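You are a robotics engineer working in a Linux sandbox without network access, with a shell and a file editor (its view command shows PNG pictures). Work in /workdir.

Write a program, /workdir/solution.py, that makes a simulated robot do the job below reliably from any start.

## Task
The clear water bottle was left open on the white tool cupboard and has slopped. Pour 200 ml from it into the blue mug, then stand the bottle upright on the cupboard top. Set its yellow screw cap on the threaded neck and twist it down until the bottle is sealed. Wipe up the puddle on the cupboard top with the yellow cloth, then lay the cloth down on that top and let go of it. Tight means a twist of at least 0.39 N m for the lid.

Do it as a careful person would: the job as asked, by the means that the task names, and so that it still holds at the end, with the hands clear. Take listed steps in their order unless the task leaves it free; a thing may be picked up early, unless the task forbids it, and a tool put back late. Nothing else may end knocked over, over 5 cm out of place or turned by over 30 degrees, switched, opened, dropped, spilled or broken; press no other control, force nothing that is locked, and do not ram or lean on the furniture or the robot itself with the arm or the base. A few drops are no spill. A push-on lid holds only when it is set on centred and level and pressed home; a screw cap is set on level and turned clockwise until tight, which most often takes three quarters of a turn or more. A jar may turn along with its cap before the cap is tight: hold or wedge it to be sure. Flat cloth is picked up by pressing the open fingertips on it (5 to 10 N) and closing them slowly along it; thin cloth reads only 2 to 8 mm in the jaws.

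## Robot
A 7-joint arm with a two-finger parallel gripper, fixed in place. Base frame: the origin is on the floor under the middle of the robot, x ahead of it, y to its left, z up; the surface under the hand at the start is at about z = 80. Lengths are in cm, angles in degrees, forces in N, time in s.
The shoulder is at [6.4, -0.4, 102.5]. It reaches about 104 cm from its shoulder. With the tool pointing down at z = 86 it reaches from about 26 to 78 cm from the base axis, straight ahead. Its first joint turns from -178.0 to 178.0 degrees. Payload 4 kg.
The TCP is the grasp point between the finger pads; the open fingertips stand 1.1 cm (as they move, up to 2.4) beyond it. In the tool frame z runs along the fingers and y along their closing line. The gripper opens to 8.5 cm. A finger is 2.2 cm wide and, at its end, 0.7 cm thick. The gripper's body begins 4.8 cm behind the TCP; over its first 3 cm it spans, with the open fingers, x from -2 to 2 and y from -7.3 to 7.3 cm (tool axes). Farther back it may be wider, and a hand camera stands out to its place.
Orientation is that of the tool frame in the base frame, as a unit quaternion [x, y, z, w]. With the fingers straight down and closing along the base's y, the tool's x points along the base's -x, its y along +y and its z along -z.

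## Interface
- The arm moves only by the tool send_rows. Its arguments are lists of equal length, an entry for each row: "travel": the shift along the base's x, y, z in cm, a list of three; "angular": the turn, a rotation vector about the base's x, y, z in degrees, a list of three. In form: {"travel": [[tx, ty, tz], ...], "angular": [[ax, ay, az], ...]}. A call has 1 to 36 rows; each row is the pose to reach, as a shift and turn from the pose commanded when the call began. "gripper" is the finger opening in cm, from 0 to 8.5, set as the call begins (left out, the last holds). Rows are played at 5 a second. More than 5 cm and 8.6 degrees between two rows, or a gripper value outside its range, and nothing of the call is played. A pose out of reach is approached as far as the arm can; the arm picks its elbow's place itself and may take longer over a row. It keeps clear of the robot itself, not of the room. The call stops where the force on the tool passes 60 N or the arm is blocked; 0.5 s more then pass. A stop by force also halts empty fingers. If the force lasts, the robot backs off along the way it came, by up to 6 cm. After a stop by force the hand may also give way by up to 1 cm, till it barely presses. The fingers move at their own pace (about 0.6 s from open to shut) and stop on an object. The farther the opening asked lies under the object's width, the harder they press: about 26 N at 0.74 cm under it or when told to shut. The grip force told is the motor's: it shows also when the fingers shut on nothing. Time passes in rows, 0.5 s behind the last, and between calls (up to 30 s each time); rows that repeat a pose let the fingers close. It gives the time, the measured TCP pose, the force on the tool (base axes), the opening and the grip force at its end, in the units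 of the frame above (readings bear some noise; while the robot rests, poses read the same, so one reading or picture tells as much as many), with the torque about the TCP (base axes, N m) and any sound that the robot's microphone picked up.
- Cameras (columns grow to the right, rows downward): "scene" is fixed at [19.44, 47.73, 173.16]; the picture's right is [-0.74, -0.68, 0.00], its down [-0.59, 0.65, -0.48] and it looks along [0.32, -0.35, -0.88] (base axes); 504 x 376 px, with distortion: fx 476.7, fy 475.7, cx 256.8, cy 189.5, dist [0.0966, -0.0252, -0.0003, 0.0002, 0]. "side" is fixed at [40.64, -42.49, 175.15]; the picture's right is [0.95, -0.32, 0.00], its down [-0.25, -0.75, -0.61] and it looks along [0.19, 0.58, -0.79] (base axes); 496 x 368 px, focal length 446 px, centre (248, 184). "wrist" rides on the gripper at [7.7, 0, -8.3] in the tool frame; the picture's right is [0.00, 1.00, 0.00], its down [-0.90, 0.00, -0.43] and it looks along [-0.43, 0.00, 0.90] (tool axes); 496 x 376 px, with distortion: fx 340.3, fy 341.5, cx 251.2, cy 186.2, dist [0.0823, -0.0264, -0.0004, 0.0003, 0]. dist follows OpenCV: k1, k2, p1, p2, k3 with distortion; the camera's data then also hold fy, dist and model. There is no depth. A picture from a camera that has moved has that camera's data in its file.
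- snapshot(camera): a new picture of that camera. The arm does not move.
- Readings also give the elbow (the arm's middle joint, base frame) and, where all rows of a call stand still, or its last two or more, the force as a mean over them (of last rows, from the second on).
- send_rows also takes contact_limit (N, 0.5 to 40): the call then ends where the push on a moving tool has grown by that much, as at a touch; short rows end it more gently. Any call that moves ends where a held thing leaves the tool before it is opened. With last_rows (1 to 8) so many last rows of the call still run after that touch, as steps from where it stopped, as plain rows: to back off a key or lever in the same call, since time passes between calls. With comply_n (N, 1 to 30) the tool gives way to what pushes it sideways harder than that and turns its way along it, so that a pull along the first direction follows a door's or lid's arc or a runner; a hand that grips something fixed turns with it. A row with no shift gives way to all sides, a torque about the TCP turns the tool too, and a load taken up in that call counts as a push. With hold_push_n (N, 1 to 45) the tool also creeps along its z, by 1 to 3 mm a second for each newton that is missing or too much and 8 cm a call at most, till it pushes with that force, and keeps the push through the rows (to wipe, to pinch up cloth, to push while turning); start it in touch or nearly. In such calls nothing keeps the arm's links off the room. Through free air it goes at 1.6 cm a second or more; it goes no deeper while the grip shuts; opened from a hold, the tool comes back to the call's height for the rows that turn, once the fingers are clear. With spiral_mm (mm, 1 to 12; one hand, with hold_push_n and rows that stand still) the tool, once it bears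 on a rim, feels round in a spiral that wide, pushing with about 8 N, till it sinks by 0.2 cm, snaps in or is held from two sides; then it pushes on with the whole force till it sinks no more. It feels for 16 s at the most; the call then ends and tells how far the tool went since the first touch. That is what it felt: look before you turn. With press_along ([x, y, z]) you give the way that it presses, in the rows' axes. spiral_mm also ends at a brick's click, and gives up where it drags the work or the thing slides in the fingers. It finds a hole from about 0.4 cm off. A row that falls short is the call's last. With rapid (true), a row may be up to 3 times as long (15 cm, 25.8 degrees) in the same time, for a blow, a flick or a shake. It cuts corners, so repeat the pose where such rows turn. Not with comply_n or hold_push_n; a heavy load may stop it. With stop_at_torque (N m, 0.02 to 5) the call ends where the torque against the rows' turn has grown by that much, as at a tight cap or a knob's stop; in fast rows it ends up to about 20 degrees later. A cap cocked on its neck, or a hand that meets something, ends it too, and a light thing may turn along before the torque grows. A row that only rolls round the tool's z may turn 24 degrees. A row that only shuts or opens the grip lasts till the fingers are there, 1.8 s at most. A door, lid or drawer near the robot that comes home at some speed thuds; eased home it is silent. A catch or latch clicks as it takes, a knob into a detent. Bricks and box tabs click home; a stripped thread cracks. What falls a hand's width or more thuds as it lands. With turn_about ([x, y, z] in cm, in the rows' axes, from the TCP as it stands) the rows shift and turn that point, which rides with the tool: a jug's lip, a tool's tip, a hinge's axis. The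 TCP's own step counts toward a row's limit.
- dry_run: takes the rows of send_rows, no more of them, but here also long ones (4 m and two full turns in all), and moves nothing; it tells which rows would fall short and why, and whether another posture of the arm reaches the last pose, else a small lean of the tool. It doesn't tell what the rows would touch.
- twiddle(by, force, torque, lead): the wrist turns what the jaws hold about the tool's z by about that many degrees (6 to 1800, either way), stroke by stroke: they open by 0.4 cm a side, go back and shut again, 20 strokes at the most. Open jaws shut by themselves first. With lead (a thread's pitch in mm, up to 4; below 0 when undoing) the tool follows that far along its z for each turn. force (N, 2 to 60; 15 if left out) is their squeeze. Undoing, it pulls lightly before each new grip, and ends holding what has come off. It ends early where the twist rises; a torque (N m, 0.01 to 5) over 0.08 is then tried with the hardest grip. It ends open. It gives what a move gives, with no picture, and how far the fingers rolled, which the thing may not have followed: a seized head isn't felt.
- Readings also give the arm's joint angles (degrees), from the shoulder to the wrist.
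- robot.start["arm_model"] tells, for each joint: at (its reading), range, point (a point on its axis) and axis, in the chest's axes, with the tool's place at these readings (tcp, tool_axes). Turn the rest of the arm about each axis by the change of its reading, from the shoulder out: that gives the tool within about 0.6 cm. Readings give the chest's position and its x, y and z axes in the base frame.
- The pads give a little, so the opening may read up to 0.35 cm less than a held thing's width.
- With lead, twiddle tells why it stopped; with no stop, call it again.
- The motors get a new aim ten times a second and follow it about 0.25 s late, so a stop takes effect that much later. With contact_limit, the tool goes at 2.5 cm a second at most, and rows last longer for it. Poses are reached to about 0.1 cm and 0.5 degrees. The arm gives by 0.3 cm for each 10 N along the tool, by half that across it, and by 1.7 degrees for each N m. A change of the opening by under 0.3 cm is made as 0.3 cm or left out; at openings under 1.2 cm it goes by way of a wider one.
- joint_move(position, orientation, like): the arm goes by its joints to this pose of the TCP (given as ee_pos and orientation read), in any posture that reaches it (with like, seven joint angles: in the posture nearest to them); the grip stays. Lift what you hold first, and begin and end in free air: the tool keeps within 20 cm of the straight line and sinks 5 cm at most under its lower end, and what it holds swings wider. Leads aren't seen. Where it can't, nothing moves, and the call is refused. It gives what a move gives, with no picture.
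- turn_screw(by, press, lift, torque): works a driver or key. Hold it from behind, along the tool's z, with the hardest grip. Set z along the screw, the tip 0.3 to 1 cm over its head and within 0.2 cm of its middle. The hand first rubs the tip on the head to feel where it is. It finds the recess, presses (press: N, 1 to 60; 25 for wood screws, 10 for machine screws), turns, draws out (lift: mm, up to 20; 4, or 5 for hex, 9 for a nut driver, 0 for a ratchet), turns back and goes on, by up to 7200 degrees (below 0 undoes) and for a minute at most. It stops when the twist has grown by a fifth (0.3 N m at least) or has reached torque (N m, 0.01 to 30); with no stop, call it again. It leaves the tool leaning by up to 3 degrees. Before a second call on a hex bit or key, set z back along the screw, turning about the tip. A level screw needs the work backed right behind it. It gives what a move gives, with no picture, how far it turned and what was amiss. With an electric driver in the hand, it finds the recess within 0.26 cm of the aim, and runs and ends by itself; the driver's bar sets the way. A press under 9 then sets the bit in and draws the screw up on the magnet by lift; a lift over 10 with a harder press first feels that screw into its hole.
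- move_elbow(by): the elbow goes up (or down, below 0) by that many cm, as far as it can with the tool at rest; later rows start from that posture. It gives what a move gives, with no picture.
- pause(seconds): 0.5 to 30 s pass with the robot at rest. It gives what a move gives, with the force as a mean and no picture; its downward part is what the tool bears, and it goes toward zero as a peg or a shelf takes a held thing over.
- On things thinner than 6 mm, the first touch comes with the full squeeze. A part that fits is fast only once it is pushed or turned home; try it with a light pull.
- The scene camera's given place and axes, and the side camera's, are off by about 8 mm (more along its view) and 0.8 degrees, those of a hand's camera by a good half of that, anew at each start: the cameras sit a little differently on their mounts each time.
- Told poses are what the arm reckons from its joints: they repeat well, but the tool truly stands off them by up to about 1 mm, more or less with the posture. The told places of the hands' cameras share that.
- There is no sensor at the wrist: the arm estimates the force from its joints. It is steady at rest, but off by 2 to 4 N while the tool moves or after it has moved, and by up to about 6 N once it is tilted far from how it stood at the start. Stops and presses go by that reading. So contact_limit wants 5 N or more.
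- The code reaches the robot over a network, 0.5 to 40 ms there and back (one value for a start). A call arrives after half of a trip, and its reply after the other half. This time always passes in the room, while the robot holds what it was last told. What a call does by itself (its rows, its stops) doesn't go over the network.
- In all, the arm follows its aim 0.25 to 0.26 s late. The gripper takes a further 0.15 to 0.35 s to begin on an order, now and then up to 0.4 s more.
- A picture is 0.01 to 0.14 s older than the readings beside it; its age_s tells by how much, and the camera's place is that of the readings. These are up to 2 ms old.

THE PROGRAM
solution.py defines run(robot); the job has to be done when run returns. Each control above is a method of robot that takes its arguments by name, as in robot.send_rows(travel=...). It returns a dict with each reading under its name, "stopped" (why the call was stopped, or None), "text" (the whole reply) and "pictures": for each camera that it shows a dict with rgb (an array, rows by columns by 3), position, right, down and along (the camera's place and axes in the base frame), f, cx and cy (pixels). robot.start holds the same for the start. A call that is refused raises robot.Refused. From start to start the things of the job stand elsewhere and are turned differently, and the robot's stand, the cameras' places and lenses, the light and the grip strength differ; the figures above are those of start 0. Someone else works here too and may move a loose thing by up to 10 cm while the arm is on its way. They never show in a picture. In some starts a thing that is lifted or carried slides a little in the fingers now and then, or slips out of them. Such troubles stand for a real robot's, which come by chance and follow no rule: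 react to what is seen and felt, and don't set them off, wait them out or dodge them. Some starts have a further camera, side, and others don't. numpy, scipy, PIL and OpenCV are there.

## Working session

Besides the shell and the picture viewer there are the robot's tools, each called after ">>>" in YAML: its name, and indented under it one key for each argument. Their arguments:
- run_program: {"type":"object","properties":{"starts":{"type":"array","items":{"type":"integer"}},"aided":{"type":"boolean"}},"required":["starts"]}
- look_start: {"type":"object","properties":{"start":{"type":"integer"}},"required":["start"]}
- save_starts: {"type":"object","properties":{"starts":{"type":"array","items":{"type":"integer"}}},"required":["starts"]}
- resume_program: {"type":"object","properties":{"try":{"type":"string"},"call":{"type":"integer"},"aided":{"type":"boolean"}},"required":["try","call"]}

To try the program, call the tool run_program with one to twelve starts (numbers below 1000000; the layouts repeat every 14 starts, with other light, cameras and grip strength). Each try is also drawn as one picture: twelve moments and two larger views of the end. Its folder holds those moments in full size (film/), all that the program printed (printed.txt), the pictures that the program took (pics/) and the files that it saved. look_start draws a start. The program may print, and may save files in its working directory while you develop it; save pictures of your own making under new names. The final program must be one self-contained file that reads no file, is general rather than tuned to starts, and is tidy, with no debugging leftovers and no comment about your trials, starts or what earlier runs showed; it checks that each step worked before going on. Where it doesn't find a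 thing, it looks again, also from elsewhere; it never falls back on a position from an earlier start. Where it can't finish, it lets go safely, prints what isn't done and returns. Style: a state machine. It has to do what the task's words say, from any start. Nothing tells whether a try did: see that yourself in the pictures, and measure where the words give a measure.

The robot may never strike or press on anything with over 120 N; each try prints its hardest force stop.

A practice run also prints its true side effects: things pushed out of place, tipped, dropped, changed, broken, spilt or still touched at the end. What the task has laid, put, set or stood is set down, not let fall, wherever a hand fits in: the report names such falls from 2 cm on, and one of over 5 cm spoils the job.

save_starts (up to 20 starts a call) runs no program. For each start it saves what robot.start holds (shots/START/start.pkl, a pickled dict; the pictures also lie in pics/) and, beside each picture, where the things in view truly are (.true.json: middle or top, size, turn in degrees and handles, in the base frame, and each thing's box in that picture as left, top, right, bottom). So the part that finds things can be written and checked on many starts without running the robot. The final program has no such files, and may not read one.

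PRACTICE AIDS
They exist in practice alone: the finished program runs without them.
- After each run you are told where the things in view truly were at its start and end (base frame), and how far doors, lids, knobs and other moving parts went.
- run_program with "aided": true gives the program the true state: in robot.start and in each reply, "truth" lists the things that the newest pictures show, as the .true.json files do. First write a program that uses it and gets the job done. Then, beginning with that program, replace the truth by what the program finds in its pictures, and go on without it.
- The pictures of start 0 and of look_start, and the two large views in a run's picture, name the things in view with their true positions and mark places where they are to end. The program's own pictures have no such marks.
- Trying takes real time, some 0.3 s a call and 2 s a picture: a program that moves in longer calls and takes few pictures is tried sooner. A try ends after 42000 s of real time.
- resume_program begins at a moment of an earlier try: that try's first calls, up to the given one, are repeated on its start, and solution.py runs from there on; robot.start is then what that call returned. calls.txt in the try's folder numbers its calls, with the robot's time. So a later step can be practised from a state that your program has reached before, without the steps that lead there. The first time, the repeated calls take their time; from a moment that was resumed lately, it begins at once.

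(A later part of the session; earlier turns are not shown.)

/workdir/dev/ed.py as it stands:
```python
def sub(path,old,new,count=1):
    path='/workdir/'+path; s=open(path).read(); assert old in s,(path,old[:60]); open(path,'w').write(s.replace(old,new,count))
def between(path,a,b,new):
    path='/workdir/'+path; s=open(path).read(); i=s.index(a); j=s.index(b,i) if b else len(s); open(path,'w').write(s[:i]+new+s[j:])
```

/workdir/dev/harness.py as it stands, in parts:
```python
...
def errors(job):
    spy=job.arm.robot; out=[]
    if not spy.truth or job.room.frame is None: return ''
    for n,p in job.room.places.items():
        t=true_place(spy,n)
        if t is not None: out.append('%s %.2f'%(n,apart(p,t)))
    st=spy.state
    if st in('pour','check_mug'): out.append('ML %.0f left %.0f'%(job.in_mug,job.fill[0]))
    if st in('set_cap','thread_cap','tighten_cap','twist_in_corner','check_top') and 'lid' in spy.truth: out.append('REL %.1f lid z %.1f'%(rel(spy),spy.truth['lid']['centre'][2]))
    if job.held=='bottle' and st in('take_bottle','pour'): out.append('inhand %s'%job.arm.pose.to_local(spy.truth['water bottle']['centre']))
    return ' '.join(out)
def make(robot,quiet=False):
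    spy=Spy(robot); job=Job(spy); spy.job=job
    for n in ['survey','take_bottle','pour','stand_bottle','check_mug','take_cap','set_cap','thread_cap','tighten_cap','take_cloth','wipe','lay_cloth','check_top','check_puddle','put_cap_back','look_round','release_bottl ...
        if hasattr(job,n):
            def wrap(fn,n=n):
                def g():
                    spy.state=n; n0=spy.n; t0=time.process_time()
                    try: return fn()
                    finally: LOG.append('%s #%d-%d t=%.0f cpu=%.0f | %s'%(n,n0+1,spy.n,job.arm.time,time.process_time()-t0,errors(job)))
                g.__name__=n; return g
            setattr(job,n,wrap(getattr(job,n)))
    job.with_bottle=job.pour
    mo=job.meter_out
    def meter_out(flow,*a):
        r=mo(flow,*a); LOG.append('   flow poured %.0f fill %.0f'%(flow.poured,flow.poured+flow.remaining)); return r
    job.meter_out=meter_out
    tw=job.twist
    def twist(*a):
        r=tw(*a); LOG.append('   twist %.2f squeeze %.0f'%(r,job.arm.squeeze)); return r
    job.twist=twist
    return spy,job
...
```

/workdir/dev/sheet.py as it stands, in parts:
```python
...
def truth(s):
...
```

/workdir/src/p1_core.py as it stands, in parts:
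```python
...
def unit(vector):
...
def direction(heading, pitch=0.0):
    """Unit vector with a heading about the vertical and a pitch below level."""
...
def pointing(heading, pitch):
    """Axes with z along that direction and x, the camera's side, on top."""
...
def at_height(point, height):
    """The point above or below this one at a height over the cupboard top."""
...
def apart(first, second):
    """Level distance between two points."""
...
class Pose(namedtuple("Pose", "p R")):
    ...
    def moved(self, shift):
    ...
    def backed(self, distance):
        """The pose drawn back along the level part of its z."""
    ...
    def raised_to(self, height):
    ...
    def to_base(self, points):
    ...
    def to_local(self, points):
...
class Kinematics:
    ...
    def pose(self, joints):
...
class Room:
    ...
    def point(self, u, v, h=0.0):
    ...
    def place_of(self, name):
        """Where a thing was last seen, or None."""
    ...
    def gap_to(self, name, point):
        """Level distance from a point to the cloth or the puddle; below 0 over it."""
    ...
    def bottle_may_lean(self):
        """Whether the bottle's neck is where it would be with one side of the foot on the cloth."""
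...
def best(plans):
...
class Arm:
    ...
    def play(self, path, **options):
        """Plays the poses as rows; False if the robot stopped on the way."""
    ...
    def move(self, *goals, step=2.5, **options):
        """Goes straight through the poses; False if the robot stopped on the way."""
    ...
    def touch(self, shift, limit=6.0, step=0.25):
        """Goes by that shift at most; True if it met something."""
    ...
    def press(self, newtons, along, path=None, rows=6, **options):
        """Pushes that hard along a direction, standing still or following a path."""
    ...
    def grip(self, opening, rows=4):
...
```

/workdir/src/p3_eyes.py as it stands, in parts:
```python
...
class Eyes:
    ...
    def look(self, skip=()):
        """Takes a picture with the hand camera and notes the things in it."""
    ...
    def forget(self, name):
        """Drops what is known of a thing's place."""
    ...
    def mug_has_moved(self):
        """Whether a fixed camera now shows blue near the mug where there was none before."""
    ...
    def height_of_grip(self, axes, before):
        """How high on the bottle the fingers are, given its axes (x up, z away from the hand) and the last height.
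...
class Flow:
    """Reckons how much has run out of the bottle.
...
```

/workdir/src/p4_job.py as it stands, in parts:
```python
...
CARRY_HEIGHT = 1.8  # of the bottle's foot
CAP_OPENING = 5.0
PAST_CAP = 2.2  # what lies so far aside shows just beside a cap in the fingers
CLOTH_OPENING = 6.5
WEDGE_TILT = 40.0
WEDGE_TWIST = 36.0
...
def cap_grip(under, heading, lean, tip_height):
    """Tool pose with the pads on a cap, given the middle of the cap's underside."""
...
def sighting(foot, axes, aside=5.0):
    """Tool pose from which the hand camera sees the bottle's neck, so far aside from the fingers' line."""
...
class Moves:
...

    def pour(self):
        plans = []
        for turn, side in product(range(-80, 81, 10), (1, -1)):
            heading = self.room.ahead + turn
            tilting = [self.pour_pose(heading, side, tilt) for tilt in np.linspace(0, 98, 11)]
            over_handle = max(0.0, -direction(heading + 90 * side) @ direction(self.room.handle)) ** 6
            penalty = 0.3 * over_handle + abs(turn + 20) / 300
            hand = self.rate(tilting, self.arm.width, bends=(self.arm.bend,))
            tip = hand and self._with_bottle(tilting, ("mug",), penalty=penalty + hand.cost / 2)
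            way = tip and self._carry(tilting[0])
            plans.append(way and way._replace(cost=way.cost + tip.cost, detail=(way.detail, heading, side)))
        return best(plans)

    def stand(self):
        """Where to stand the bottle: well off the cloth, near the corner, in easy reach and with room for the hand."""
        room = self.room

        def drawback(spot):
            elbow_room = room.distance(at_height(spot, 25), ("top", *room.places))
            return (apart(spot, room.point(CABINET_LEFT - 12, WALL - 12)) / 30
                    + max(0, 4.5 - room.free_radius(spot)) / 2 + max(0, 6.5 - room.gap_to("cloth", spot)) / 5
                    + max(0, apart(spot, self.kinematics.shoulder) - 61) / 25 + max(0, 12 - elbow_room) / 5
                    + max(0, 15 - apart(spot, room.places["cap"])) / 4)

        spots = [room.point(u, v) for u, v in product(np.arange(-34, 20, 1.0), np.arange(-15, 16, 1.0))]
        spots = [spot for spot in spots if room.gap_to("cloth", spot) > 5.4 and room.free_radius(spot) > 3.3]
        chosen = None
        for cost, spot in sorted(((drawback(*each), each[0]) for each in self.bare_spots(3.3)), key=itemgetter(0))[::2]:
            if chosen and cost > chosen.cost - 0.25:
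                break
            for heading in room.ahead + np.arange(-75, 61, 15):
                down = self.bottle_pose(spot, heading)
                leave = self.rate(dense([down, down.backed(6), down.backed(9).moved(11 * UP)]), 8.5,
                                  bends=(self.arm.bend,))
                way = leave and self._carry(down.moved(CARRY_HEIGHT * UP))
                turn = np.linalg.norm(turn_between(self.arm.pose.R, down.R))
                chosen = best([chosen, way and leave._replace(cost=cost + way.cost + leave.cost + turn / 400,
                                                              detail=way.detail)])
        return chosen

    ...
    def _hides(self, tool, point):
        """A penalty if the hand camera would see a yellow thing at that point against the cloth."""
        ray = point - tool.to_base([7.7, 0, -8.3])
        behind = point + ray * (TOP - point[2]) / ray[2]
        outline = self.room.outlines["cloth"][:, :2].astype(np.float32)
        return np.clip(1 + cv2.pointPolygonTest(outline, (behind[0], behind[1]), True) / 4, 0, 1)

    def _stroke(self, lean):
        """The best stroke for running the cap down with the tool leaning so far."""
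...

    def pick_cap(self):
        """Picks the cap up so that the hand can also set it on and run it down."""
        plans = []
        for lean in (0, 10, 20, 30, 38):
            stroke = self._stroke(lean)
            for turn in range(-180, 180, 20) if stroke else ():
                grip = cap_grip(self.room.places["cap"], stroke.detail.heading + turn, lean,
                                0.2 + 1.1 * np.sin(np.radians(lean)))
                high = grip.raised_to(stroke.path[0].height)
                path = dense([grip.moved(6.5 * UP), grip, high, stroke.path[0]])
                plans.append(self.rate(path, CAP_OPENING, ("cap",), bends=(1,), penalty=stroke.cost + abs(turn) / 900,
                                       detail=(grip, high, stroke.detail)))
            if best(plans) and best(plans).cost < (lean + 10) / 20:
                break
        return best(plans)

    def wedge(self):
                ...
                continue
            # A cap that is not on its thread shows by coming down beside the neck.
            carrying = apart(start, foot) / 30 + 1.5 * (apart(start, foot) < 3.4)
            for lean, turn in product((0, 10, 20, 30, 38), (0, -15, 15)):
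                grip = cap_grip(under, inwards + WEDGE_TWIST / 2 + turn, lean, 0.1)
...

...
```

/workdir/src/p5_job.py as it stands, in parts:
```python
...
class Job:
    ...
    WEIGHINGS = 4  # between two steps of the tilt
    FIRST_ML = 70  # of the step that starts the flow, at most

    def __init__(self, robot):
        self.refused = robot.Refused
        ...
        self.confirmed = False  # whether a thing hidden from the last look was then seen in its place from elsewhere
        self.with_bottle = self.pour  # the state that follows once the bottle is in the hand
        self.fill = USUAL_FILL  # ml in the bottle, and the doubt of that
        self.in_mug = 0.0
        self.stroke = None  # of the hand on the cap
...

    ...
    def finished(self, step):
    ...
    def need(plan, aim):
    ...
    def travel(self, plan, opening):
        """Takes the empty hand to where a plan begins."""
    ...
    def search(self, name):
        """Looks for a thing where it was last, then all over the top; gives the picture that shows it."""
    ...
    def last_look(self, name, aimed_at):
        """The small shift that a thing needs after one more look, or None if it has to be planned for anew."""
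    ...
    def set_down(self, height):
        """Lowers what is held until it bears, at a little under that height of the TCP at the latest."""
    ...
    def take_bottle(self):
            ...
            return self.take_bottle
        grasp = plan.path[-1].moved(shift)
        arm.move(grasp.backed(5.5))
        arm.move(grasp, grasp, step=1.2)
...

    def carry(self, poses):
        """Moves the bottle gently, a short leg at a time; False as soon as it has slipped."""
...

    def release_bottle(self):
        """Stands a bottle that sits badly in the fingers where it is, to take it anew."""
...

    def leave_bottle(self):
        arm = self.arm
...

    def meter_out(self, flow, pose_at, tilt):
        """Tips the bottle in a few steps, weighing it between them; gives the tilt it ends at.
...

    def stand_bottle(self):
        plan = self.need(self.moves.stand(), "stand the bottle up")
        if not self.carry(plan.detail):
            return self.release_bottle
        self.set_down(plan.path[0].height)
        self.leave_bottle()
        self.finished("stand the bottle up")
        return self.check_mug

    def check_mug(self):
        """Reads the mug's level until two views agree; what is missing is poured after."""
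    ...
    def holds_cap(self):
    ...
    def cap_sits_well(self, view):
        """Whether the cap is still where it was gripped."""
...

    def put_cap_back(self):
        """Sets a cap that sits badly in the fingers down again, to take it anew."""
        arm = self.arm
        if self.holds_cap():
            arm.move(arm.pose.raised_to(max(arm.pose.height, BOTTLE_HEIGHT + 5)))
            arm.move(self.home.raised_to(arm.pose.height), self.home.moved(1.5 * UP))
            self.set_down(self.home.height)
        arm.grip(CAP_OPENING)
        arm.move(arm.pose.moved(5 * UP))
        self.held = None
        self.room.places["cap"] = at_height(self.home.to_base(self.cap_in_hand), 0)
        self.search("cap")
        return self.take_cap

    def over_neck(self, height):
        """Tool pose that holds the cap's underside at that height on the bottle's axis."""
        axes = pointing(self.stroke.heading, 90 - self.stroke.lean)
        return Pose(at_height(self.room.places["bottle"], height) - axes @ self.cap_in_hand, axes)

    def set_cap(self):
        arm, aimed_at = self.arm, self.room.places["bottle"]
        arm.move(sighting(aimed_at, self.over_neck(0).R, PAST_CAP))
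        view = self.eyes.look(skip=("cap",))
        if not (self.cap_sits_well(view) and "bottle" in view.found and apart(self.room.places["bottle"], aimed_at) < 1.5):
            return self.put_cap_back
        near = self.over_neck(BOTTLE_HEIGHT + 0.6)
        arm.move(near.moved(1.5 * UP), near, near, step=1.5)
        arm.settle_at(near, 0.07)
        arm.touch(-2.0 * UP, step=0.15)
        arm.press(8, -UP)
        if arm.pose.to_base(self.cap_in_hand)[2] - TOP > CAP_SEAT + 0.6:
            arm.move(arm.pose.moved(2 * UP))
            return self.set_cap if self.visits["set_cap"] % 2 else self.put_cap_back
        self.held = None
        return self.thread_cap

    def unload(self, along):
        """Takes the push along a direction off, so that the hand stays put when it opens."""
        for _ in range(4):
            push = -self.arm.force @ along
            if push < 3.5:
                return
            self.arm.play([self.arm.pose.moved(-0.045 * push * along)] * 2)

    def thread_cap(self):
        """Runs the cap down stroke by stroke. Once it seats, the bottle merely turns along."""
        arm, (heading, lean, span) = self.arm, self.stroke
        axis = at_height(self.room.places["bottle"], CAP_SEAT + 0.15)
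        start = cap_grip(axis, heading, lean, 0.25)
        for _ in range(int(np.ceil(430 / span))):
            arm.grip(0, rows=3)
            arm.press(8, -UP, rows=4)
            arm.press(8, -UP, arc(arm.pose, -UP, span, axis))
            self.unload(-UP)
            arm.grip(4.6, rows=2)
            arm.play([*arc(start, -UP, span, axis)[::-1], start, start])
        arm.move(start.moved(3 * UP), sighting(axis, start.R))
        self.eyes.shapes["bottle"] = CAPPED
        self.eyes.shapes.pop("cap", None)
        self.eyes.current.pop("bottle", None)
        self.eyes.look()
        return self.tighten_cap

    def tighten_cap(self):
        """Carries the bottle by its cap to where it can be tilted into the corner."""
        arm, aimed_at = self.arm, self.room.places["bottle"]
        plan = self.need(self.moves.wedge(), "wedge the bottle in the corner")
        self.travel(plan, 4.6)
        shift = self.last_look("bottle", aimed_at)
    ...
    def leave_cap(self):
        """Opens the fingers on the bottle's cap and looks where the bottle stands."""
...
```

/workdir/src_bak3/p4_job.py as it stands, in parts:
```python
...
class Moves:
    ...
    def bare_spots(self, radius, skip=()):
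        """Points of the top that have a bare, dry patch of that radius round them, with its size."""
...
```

```bash
cd /workdir && python3 - <<'EOF'
import sys; sys.path.insert(0,'dev')
from ed import *
P='src/p4_job.py'
sub(P,'sorted(((drawback(*each), each[0]) for each in self.bare_spots(3.3)), key=itemgetter(0))[::2]','sorted(((drawback(spot), spot) for spot in spots), key=itemgetter(0))[::2]')
sub(P,'''        ray = point - tool.to_base([7.7, 0, -8.3])
        behind = point + ray * (TOP - point[2]) / ray[2]
        outline = self.room.outlines["cloth"][:, :2].astype(np.float32)
        return np.clip(1 + cv2.pointPolygonTest(outline, (behind[0], behind[1]), True) / 4, 0, 1)
''','''        ray = point - tool.to_base(HAND_CAMERA)
        return np.clip(1 - self.room.gap_to("cloth", point + ray * (TOP - point[2]) / ray[2]) / 4, 0, 1)
''')
sub(P,'''CAP_OPENING = 5.0
''','''CAP_OPENING = 5.0
LEANS = 0, 10, 20, 30, 38  # of the tool from straight down, for more reach
HAND_CAMERA = 7.7, 0.0, -8.3  # in the tool frame
''')
sub(P,'''    def pick_cap(self):
''','''    def thread(self):
        return best(self._stroke(lean) for lean in LEANS)

    def pick_cap(self):
''')
sub(P,'for lean in (0, 10, 20, 30, 38):','for lean in LEANS:')
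sub(P,'product((0, 10, 20, 30, 38), (0, -15, 15))','product(LEANS, (0, -15, 15))')
sub(P,'''            # A cap that is not on its thread shows by coming down beside the neck.
''','''            # A cap that merely lies on the neck shows by coming down beside it.
''')

P='src/p5_job.py'
sub(P,'''        self.with_bottle = self.pour  # the state that follows once the bottle is in the hand
''','''        self.to_pour = True  # whether the mug is known to need more
''')
sub(P,'''    FIRST_ML = 70  # of the step that starts the flow, at most
''','''    FIRST_ML = 70  # of the step that starts the flow, at most
    TAPS = 30  # of the cap on the neck after one look, at most
''')
between(P,'''        grasp = plan.path[-1].moved(shift)
        arm.move(grasp.backed(5.5))''','    def carry(self','''        leaning = self.room.bottle_may_lean()
        if leaning:
            shift += 0.7 * unit(self.room.place_of("cloth") - aimed_at)
        grasp = plan.path[-1].moved(shift)
        arm.move(grasp.backed(5.5))
        arm.move(grasp, grasp, step=1.2)
        arm.grip(5.3, rows=5)
        if not 5.45 < arm.width < 6.4:
            self.leave_bottle()
            return self.take_bottle
        self.held, self.home = "bottle", grasp
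        self.eyes.forget("bottle")
        lifted = grasp.moved(CARRY_HEIGHT * UP)
        if not (self.carry([lifted]) and self.carry([lifted.backed(5.5)])):
            return self.save_bottle
        return self.pour if self.to_pour and not leaning else self.stand_bottle

    def holds_bottle(self):
        """Whether the bottle is still in the fingers and has not slid far down; notes how far it has."""
        arm, moves = self.arm, self.moves
        if arm.width < 5.45:
            return False
        height = self.eyes.height_of_grip(arm.pose.R @ pointing(0, moves.grip_pitch).T @ pointing(0, 0),
                                          moves.grip_height)
        if height is None or height < moves.grip_height + 1.1:
            return True
        moves.grip_height = height
        return False

''')
between(P,'    def release_bottle(self):','    def leave_bottle','''    def save_bottle(self):
        """A bottle that has slid is stood down, to be taken anew. On the cloth's edge it could topple,
        so from near there it is first carried clear, if the fingers still have it by its body."""
        arm, height = self.arm, self.moves.grip_height
        if arm.width > 5.45:
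            if height < GRASP_HEIGHT + 2.6 and self.room.gap_to("cloth", arm.pose.p) < 5.4:
                arm.move(arm.pose.raised_to(height + CARRY_HEIGHT), step=1.0)
                return self.stand_bottle
            self.set_down(GRASP_HEIGHT)
        self.leave_bottle()
        return self.take_bottle

''')
between(P,'    def pour(self):','    def meter_out','''    def pour(self):
        arm = self.arm
        way, heading, side = self.need(self.moves.pour(), "pour").detail
        if not self.carry(way):
            return self.save_bottle
        pose_at, flow = partial(self.moves.pour_pose, heading, side), Flow(*self.fill)
        tilt = flow.safe_tilt
        arm.play([pose_at(angle) for angle in np.linspace(0, tilt, 20)])
        if self.holds_bottle():
            if self.visits["pour"] > 4 or not self.eyes.mug_has_moved():
                tilt = self.meter_out(flow, pose_at, tilt)
                self.in_mug, self.fill = self.in_mug + flow.poured, (flow.remaining, 15.0)
            self.to_pour = False
        arm.play([pose_at(angle) for angle in np.linspace(tilt, 0, 18)])
        return self.stand_bottle if self.holds_bottle() else self.save_bottle

''')
between(P,'    def stand_bottle(self):','    def check_mug','''    def stand_bottle(self):
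        plan = self.need(self.moves.stand(), "stand the bottle up")
        if not self.carry(plan.detail):
            return self.save_bottle
        self.set_down(plan.path[0].height)
        self.leave_bottle()
        return self.take_bottle if self.to_pour or self.room.bottle_may_lean() else self.check_mug

''')
sub(P,'''            self.with_bottle = self.pour
            return self.take_bottle
''','''            self.to_pour = True
            return self.take_bottle
        self.finished("stand the bottle up")
''')
between(P,'    def put_cap_back(self):','    def over_neck','''    def put_cap_back(self):
        """Sets a cap that sits badly in the fingers down again, to take it anew."""
        arm = self.arm
        if self.holds_cap():
            arm.move(arm.pose.raised_to(max(arm.pose.height, BOTTLE_HEIGHT + 5)))
            arm.move(self.home.raised_to(arm.pose.height))
            self.set_down(self.home.height)
            if arm.pose.height > BOTTLE_HEIGHT:  # the cap had caught on the neck and has brought the bottle along
                return self.cap_is_on
        arm.grip(CAP_OPENING)
        arm.move(arm.pose.moved(5 * UP))
        self.held = None
        self.room.places["cap"] = at_height(self.home.to_base(self.cap_in_hand), 0)
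        self.search("cap")
        return self.take_cap

''')
between(P,'    def set_cap(self):','    def unload','''    def set_cap(self):
        arm, aimed_at = self.arm, self.room.places["bottle"]
        arm.move(sighting(aimed_at, self.over_neck(0).R, PAST_CAP))
        view = self.eyes.look(skip=("cap",))
        if "bottle" not in view.found or apart(self.room.places["bottle"], aimed_at) > 1.5:
            return self.put_cap_back
        if not self.cap_sits_well(view):
            return self.put_cap_back
        if self.tap_cap_on():
            return self.cap_is_on
        arm.move(arm.pose.moved(2 * UP))
        return self.set_cap if self.visits["set_cap"] % 2 else self.put_cap_back

    def tap_cap_on(self, cell=0.03):
        """The cap has under a millimetre of play, and rubbing it round only drags the bottle along. So it
        is tapped on the rim, each time where the neck most likely is, until it sinks; False if it does not."""
        arm, foot = self.arm, self.room.places["bottle"]
        x, y = np.mgrid[-0.6:0.6:cell, -0.6:0.6:cell]
        chance = (0.15 ** 2 + x * x + y * y) ** -2

        def underside():
            return arm.pose.to_base(self.cap_in_hand) - foot

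        def tap(shift, rim):
            above = self.over_neck(rim + 0.35).moved(shift)
            arm.move(arm.pose.raised_to(max(arm.pose.height, above.height)), above, above, step=1.5)
            arm.touch(-1.25 * UP, limit=5, step=0.125)

        tap(0.5 * direction(self.stroke.heading), BOTTLE_HEIGHT + 0.3)  # off the middle, to feel the rim's height
        arm.press(6, -UP, rows=4)
        self.unload(-UP)
        rims = [underside()[2]]
        for _ in range(self.TAPS):
            if not self.holds_cap() or abs(rims[-1] - BOTTLE_HEIGHT) > 0.8:
                break
            likeliest, rim = cv2.GaussianBlur(chance, (0, 0), 0.05 / cell).argmax(), np.median(rims[-5:])
            tap([x.flat[likeliest], y.flat[likeliest], 0], max(rim, rims[-1]))
            if underside()[2] < rim - 0.12:
                arm.press(8, -UP)
                self.unload(-UP)
                if underside()[2] < rim - 0.4:
                    return self.holds_cap()
            at_x, at_y, height = underside()
            chance[np.hypot(x - at_x, y - at_y) < 0.08] *= 0.2
            rims.append(height)
        return False

    def cap_is_on(self):
        self.eyes.shapes["bottle"] = CAPPED
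        self.eyes.shapes.pop("cap", None)
        self.leave_cap()
        return self.thread_cap

''')
between(P,'    def thread_cap(self):','    def tighten_cap','''    def thread_cap(self):
        """Runs the cap down stroke by stroke. Once it seats, the bottle merely turns along."""
        arm, aimed_at = self.arm, self.room.places["bottle"]
        plan = self.need(self.moves.thread(), "turn the cap")
        self.travel(plan, 4.6)
        shift = self.last_look("bottle", aimed_at)
        if shift is None:
            return self.thread_cap
        heading, lean, span = plan.detail
        axis = at_height(aimed_at + shift, CAP_SEAT + 0.15)
        start = cap_grip(axis, heading, lean, 0.25)
        self.cap_in_hand = start.to_local(axis)
        arm.move(start.moved(2.5 * UP), start, start, step=1.5)
        for _ in range(int(np.ceil(430 / span))):
            arm.grip(0, rows=3)
            arm.press(8, -UP, rows=4)
            arm.press(8, -UP, arc(arm.pose, -UP, span, axis))
            self.unload(-UP)
            arm.grip(4.6, rows=2)
            arm.play([*arc(start, -UP, span, axis)[::-1], start, start])
        self.leave_cap()
        return self.tighten_cap

''')
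P='dev/harness.py'
sub(P,"'release_bottle',","'save_bottle','cap_is_on',")
sub(P,"    job.with_bottle=job.pour\n","")
sub(P,"if st in('set_cap',","if st in('save_bottle','stand_bottle','take_bottle','cap_is_on'): out.append('tilt %s grip %.1f'%(spy.truth['water bottle'].get('tilt'),job.moves.grip_height))\n    if st in('set_cap',")
EOF
grep -n "release_bottle\|with_bottle = \|bare_spots" src/*.py; python3 dev/t_plan.py 0 1 2 3 4 5 6 7 8 9 10 11 12 13
```

```text
0 grasp 0.1 h-40 p10 o8.5 r2 | pour 0.3 h-40 s1 v1 | stand 0.6 [-17.  10.] h-45 r1 r1 | cap 1.1 pick45 h5 l20 sp110 r4 | wedge 2.0 sk-8 sl10 l20 t0 c4 r1 | cloth 0.0 wipe 0.0 l0 2s
1 grasp 0.3 h-32 p10 o8.5 r1 | pour 0.3 h-50 s1 v1 | stand 0.9 [-17.  10.] h-45 r1 r1 | cap 1.1 pick45 h5 l20 sp110 r4 | wedge 2.0 sk-8 sl10 l20 t0 c4 r1 | cloth 0.0 wipe 0.0 l0 2s
2 grasp 0.7 h-80 p26 o8.5 r1 | pour 1.8 h-70 s1 v1 | stand 1.8 [-16.  10.] h-60 r2 r2 | cap 2.2 pick10 h10 l38 sp80 r2 | wedge 3.7 sk-8 sl7 l38 t-15 c6 r2 | cloth 0.0 wipe 1.1 l30 2s
3 grasp 0.2 h-48 p10 o8.5 r2 | pour 0.3 h-50 s1 v1 | stand 0.6 [-17.  10.] h-45 r1 r1 | cap 1.1 pick45 h5 l20 sp110 r4 | wedge 2.0 sk8 sl10 l10 t-15 c4 r1 | cloth 0.0 wipe 0.0 l0 2s
4 grasp 0.3 h16 p10 o8.5 r4 | pour 0.4 h20 s1 v1 | stand 0.7 [-17.  10.] h15 r2 r2 | cap 1.1 pick45 h5 l20 sp110 r2 | wedge 2.2 sk-8 sl10 l20 t0 c4 r1 | cloth 0.0 wipe 0.0 l0 2s
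5 grasp 0.2 h16 p10 o8.5 r2 | pour 0.3 h0 s1 v1 | stand 0.5 [-17.  10.] h15 r2 r2 | cap 1.1 pick45 h5 l20 sp110 r2 | wedge 2.0 sk-8 sl10 l20 t0 c4 r1 | cloth 0.0 wipe 0.0 l0 2s
6 grasp 0.7 h0 p26 o8.5 r2 | pour 2.0 h40 s-1 v2 | stand 0.9 [-17.  10.] h15 r1 r1 | cap 1.2 pick45 h5 l20 sp110 r3 | wedge 3.5 sk8 sl10 l10 t-15 c4 r1 | cloth 0.0 wipe 0.0 l0 2s
7 grasp 0.4 h-32 p10 o8.5 r2 | pour 0.3 h10 s1 v1 | stand 0.6 [-20.  10.] h30 r1 r2 | cap 1.1 pick45 h5 l20 sp110 r2 | wedge 0.7 sk0 sl13 l10 t0 c3 r1 | cloth 0.0 wipe 0.0 l0 2s
8 grasp 0.7 h-64 p18 o8.5 r2 | pour 0.4 h-30 s1 v1 | stand 0.8 [-18.  10.] h-30 r1 r1 | cap 1.4 pick-80 h0 l20 sp80 r2 | wedge 2.3 sk-8 sl10 l20 t-15 c4 r1 | cloth 0.0 wipe 0.7 l20 2s
9 grasp 0.6 h-40 p26 o8.5 r1 | pour 1.2 h-60 s1 v1 | stand 1.1 [-16.  10.] h0 r1 r1 | cap 1.2 pick-85 h15 l20 sp110 r2 | wedge 2.8 sk0 sl13 l10 t0 c1 r1 | cloth 0.0 wipe 0.0 l0 2s
10 grasp 0.2 h-56 p10 o8.5 r4 | pour 0.4 h-60 s1 v1 | stand 0.7 [-16.  10.] h-60 r1 r1 | cap 1.1 pick45 h5 l20 sp110 r4 | wedge 1.1 sk-8 sl16 l10 t0 c4 r1 | cloth 0.0 wipe 0.0 l0 2s
11 grasp 0.6 h16 p10 o8.5 r2 | pour 1.1 h60 s-1 v2 | stand 0.9 [-20.  10.] h30 r2 r2 | cap 1.1 pick45 h5 l20 sp110 r2 | wedge 0.9 sk0 sl13 l10 t0 c3 r1 | cloth 0.0 wipe 0.0 l0 2s
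12 grasp 0.1 h-32 p10 o8.5 r1 | pour 0.1 h0 s1 v1 | stand 0.7 [-17.  10.] h15 r1 r2 | cap 1.3 pick-85 h35 l20 sp110 r2 | wedge 1.8 sk-8 sl10 l20 t0 c4 r1 | cloth 0.0 wipe 0.0 l0 2s
13 grasp 0.2 h8 p10 o8.5 r2 | pour 0.2 h0 s1 v1 | stand 0.5 [-17.  10.] h15 r2 r2 | cap 1.1 pick45 h5 l20 sp110 r2 | wedge 2.0 sk-8 sl10 l20 t0 c4 r1 | cloth 0.0 wipe 0.0 l0 2s
```

```bash
cd /workdir && python3 dev/calls.py 042_start20 29 48 | cut -c1-150; python3 dev/calls.py 042_start26 62 76 | cut -c1-150; cat dev/t_flow6.py | head -40
```

```text
29 pour snaps r0 came=wrist
30 pour send_ r6  t53.5 p[43.3  27.19 92.33] F[ 1.  -0.9 -4. ] T[ 0.37 -0.01  0.18] w5.68 g13
31 pour snaps r0 came=wrist
32 pour send_ r6  t55.3 p[40.43 33.42 92.33] F[ 0.9 -0.5 -4.1] T[0.43 0.01 0.2 ] w5.68 g13
33 pour snaps r0 came=wrist
34 pour send_ r20  t60.0 p[41.46 33.28 91.36] F[ 2.6  0.8 -2.7] T[ 0.03 -0.13  0.42] w5.73 g14
35 pour snaps r0 came=wrist
36 pour snaps r0 came=scene
37 pour snaps r0 came=side
38 pour send_ r5  t62.5 p[41.32 33.37 92.75] F[ 2.   0.5 -2.2] T[ 0.15 -0.21  0.16] w5.73 g14
39 pour pause r0 seco=0.5 t63.5 p[41.33 33.38 92.79] F[ 2.03  0.6  -2.22] T[ 0.15 -0.21  0.16] w5.73 g14
40 pour pause r0 seco=0.5 t64.5 p[41.32 33.38 92.79] F[ 2.02  0.63 -2.13] T[ 0.16 -0.21  0.14] w5.73 g15
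41 pour pause r0 seco=0.5 t65.5 p[41.32 33.38 92.79] F[ 2.    0.63 -2.09] T[ 0.17 -0.2   0.13] w5.73 g14
42 pour pause r0 seco=0.5 t66.6 p[41.32 33.38 92.79] F[ 1.99  0.65 -2.01] T[ 0.15 -0.2   0.14] w5.73 g14
43 pour send_ r3  t67.7 p[41.46 33.37 93.57] F[ 1.   0.3 -3.5] T[ 0.36 -0.1   0.2 ] w5.73 g14
44 pour pause r0 seco=0.5 t68.7 p[41.44 33.38 93.55] F[ 1.12  0.26 -3.1 ] T[ 0.33 -0.11  0.23] w5.73 g14
45 pour pause r0 seco=0.5 t69.7 p[41.44 33.38 93.56] F[ 1.13  0.25 -2.71] T[ 0.36 -0.09  0.24] w5.73 g14
46 pour send_ r11  t72.4 p[41.41 33.32 91.18] F[ 1.4  0.1 -0.5] T[ 0.2  -0.2   0.24] w5.73 g13
47 pour send_ r18  t76.6 p[40.44 33.33 92.31] F[ 1.8  0.  -1.9] T[0.11 0.07 0.19] w5.68 g13
48 pour snaps r0 came=wrist
62 pour snaps r0 came=wrist
63 pour snaps r0 came=scene
64 pour snaps r0 came=side
65 pour send_ r2  t101.7 p[57.9  39.05 92.02] F[-1.   0.6 -6. ] T[0.37 0.01 0.06] w5.68 g17
66 pour pause r0 seco=0.5 t102.8 p[57.92 39.06 92.14] F[-0.24  0.91 -5.97] T[ 0.39 -0.04  0.11] w5.68 g16
67 pour pause r0 seco=0.5 t103.8 p[57.92 39.06 92.12] F[-0.03  0.96 -6.15] T[ 0.4  -0.04  0.11] w5.68 g17
68 pour pause r0 seco=0.5 t104.8 p[57.92 39.07 92.13] F[-0.01  0.96 -6.11] T[ 0.4  -0.05  0.12] w5.68 g17
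69 pour pause r0 seco=0.5 t105.9 p[57.92 39.06 92.13] F[ 0.02  0.95 -6.1 ] T[ 0.4  -0.06  0.13] w5.68 g17
70 pour send_ r1  t106.6 p[57.8  39.   92.18] F[-0.7  0.4 -4.9] T[0.37 0.03 0.21] w5.68 g17
71 pour pause r0 seco=0.5 t107.7 p[57.81 39.   92.17] F[-0.76  0.43 -4.88] T[0.36 0.05 0.2 ] w5.68 g17
72 pour pause r0 seco=0.5 t108.7 p[57.81 39.   92.17] F[-0.75  0.48 -4.83] T[0.35 0.04 0.21] w5.68 g17
73 pour send_ r7  t110.6 p[57.76 39.16 91.23] F[-1.  -0.7 -4.6] T[0.31 0.04 0.27] w5.68 g17
74 pour send_ r18  t115.2 p[58.56 38.3  92.4 ] F[-0.1  0.7 -5.9] T[ 0.52 -0.01  0.07] w5.68 g13
75 pour snaps r0 came=wrist
76 stand_bo send_ r6  t117.2 p[62.78 32.72 92.24] F[-0.9  1.9 -5.7] T[ 0.37  0.14 -0.25] w5.64 g12
"""global fit of the flow model to weighings and mug readings"""
import sys,pickle; sys.path[:0]=['/workdir/dev','/workdir/src']
from p5_job import *; from calls import load
from scipy.optimize import minimize
np.set_printoptions(precision=1,suppress=True,linewidth=200)
ML={'031_start0':199.5,'031_start1':194.5,'031_start2':183.5,'032_start0':194,'034_start0':106,'034_start1':57,'034_start2':121.5,'035_start4':202,'035_start5':198,'038_start0':209.5,'038_start3':207.5,'039_start0':219.5,'039_start3':192.5,'039_start2':133.5,'039_start6':203.5}
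R=lambda c:Rotation.from_quat(c['orientation']).as_matrix()
def record(run):
    cs=[c for c in load(run)['calls'] if c['call'] in('send_rows','pause')]
    g=[k for k,c in enumerate(cs) if c['args'].get('gripper')==5.3][0]
    up=R(cs[g]).T@UP; T=lambda R_:np.degrees(np.arccos(np.clip((R_@up)[2],-1,1))); rec=[]
    i=[k for k in range(g,len(cs)) if T(R(cs[k]))>55][0]
    for k in range(i+1,len(cs)):
        a,c=cs[k-1],cs[k]
        if c['call']=='pause': rec.append((c['time']-a['time'],[T(R(c))],c['mean force'][2],np.linalg.norm(np.subtract(c['ee_pos'],a['ee_pos'])),T(R(c))-T(R(a))))
        else:
            t=np.array([T(R(a))]+[T(Rotation.from_rotvec(v,degrees=True).as_matrix()@R(a)) for v in c['args']['angular']])
            if t[-1]<20: break
            end=T(R(cs[k+1])) if cs[k+1]['call']=='pause' else T(R(c))
            rec.append((c['time']-a['time'],t+np.linspace(0,end-t[-1],len(t)),None,0,0))
    return rec
try: recs=pickle.load(open('/tmp/recs.pkl','rb'))
except Exception: recs={}
recs={r:recs.get(r) or record(r) for r in ML}; pickle.dump(recs,open('/tmp/recs.pkl','wb'))
heads=np.linspace(0,8,161)
HELD=np.array([bottle_volume(BOTTLE_HEIGHT*np.cos(np.radians(t))-1.1*np.sin(np.radians(t))+heads,t) for t in range(121)])
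FILL,SKEW=np.array(list(product(np.arange(290,420,3.),np.arange(-2,2.1,.4)))).T
def table(K,n,top,sc): return np.array([np.interp(np.arange(500),sc*h,np.minimum(K*heads**n,top)) for h in HELD])
def sim(rec,tab,lag,mid,ml,gain=1,show=False,sd=1.6):
    left=FILL.copy(); res=[]; last=None
    def drain(left,sec,f):
        n=int(sec/0.1)+1
        for m in (np.arange(n)+.5)*sec/n: left=left-sec/n*map_coordinates(tab,[f(m)+SKEW,left],order=1,mode='nearest')
        return left
    obs=[]
    for dt,T,F,dp,da in rec:
        if F is None:
            end=dt-0.5+lag; n=len(T)-1; left=drain(left,dt,lambda m:np.interp(m,end+.2*np.arange(-n,1),T)); last=None
        else:
            left=drain(left,dt-mid,lambda m:T[0]); x=gain*F/0.00981+left
```

```bash
cd /workdir; ls; wc -l src/*; cat solution.py
```

```text
dev
pics
runs
shots
solution.py
solution_041.py
src
src_bak1
src_bak2
src_bak3
start0
view
      0 src/__pycache__
    436 src/p1_core.py
    257 src/p2_vision.py
    287 src/p3_eyes.py
    245 src/p4_job.py
    598 src/p5_job.py
   1823 total
import sys
sys.path.insert(0,'/workdir/dev')
from exp_rub import runwc: src/__pycache__: Is a directory
```

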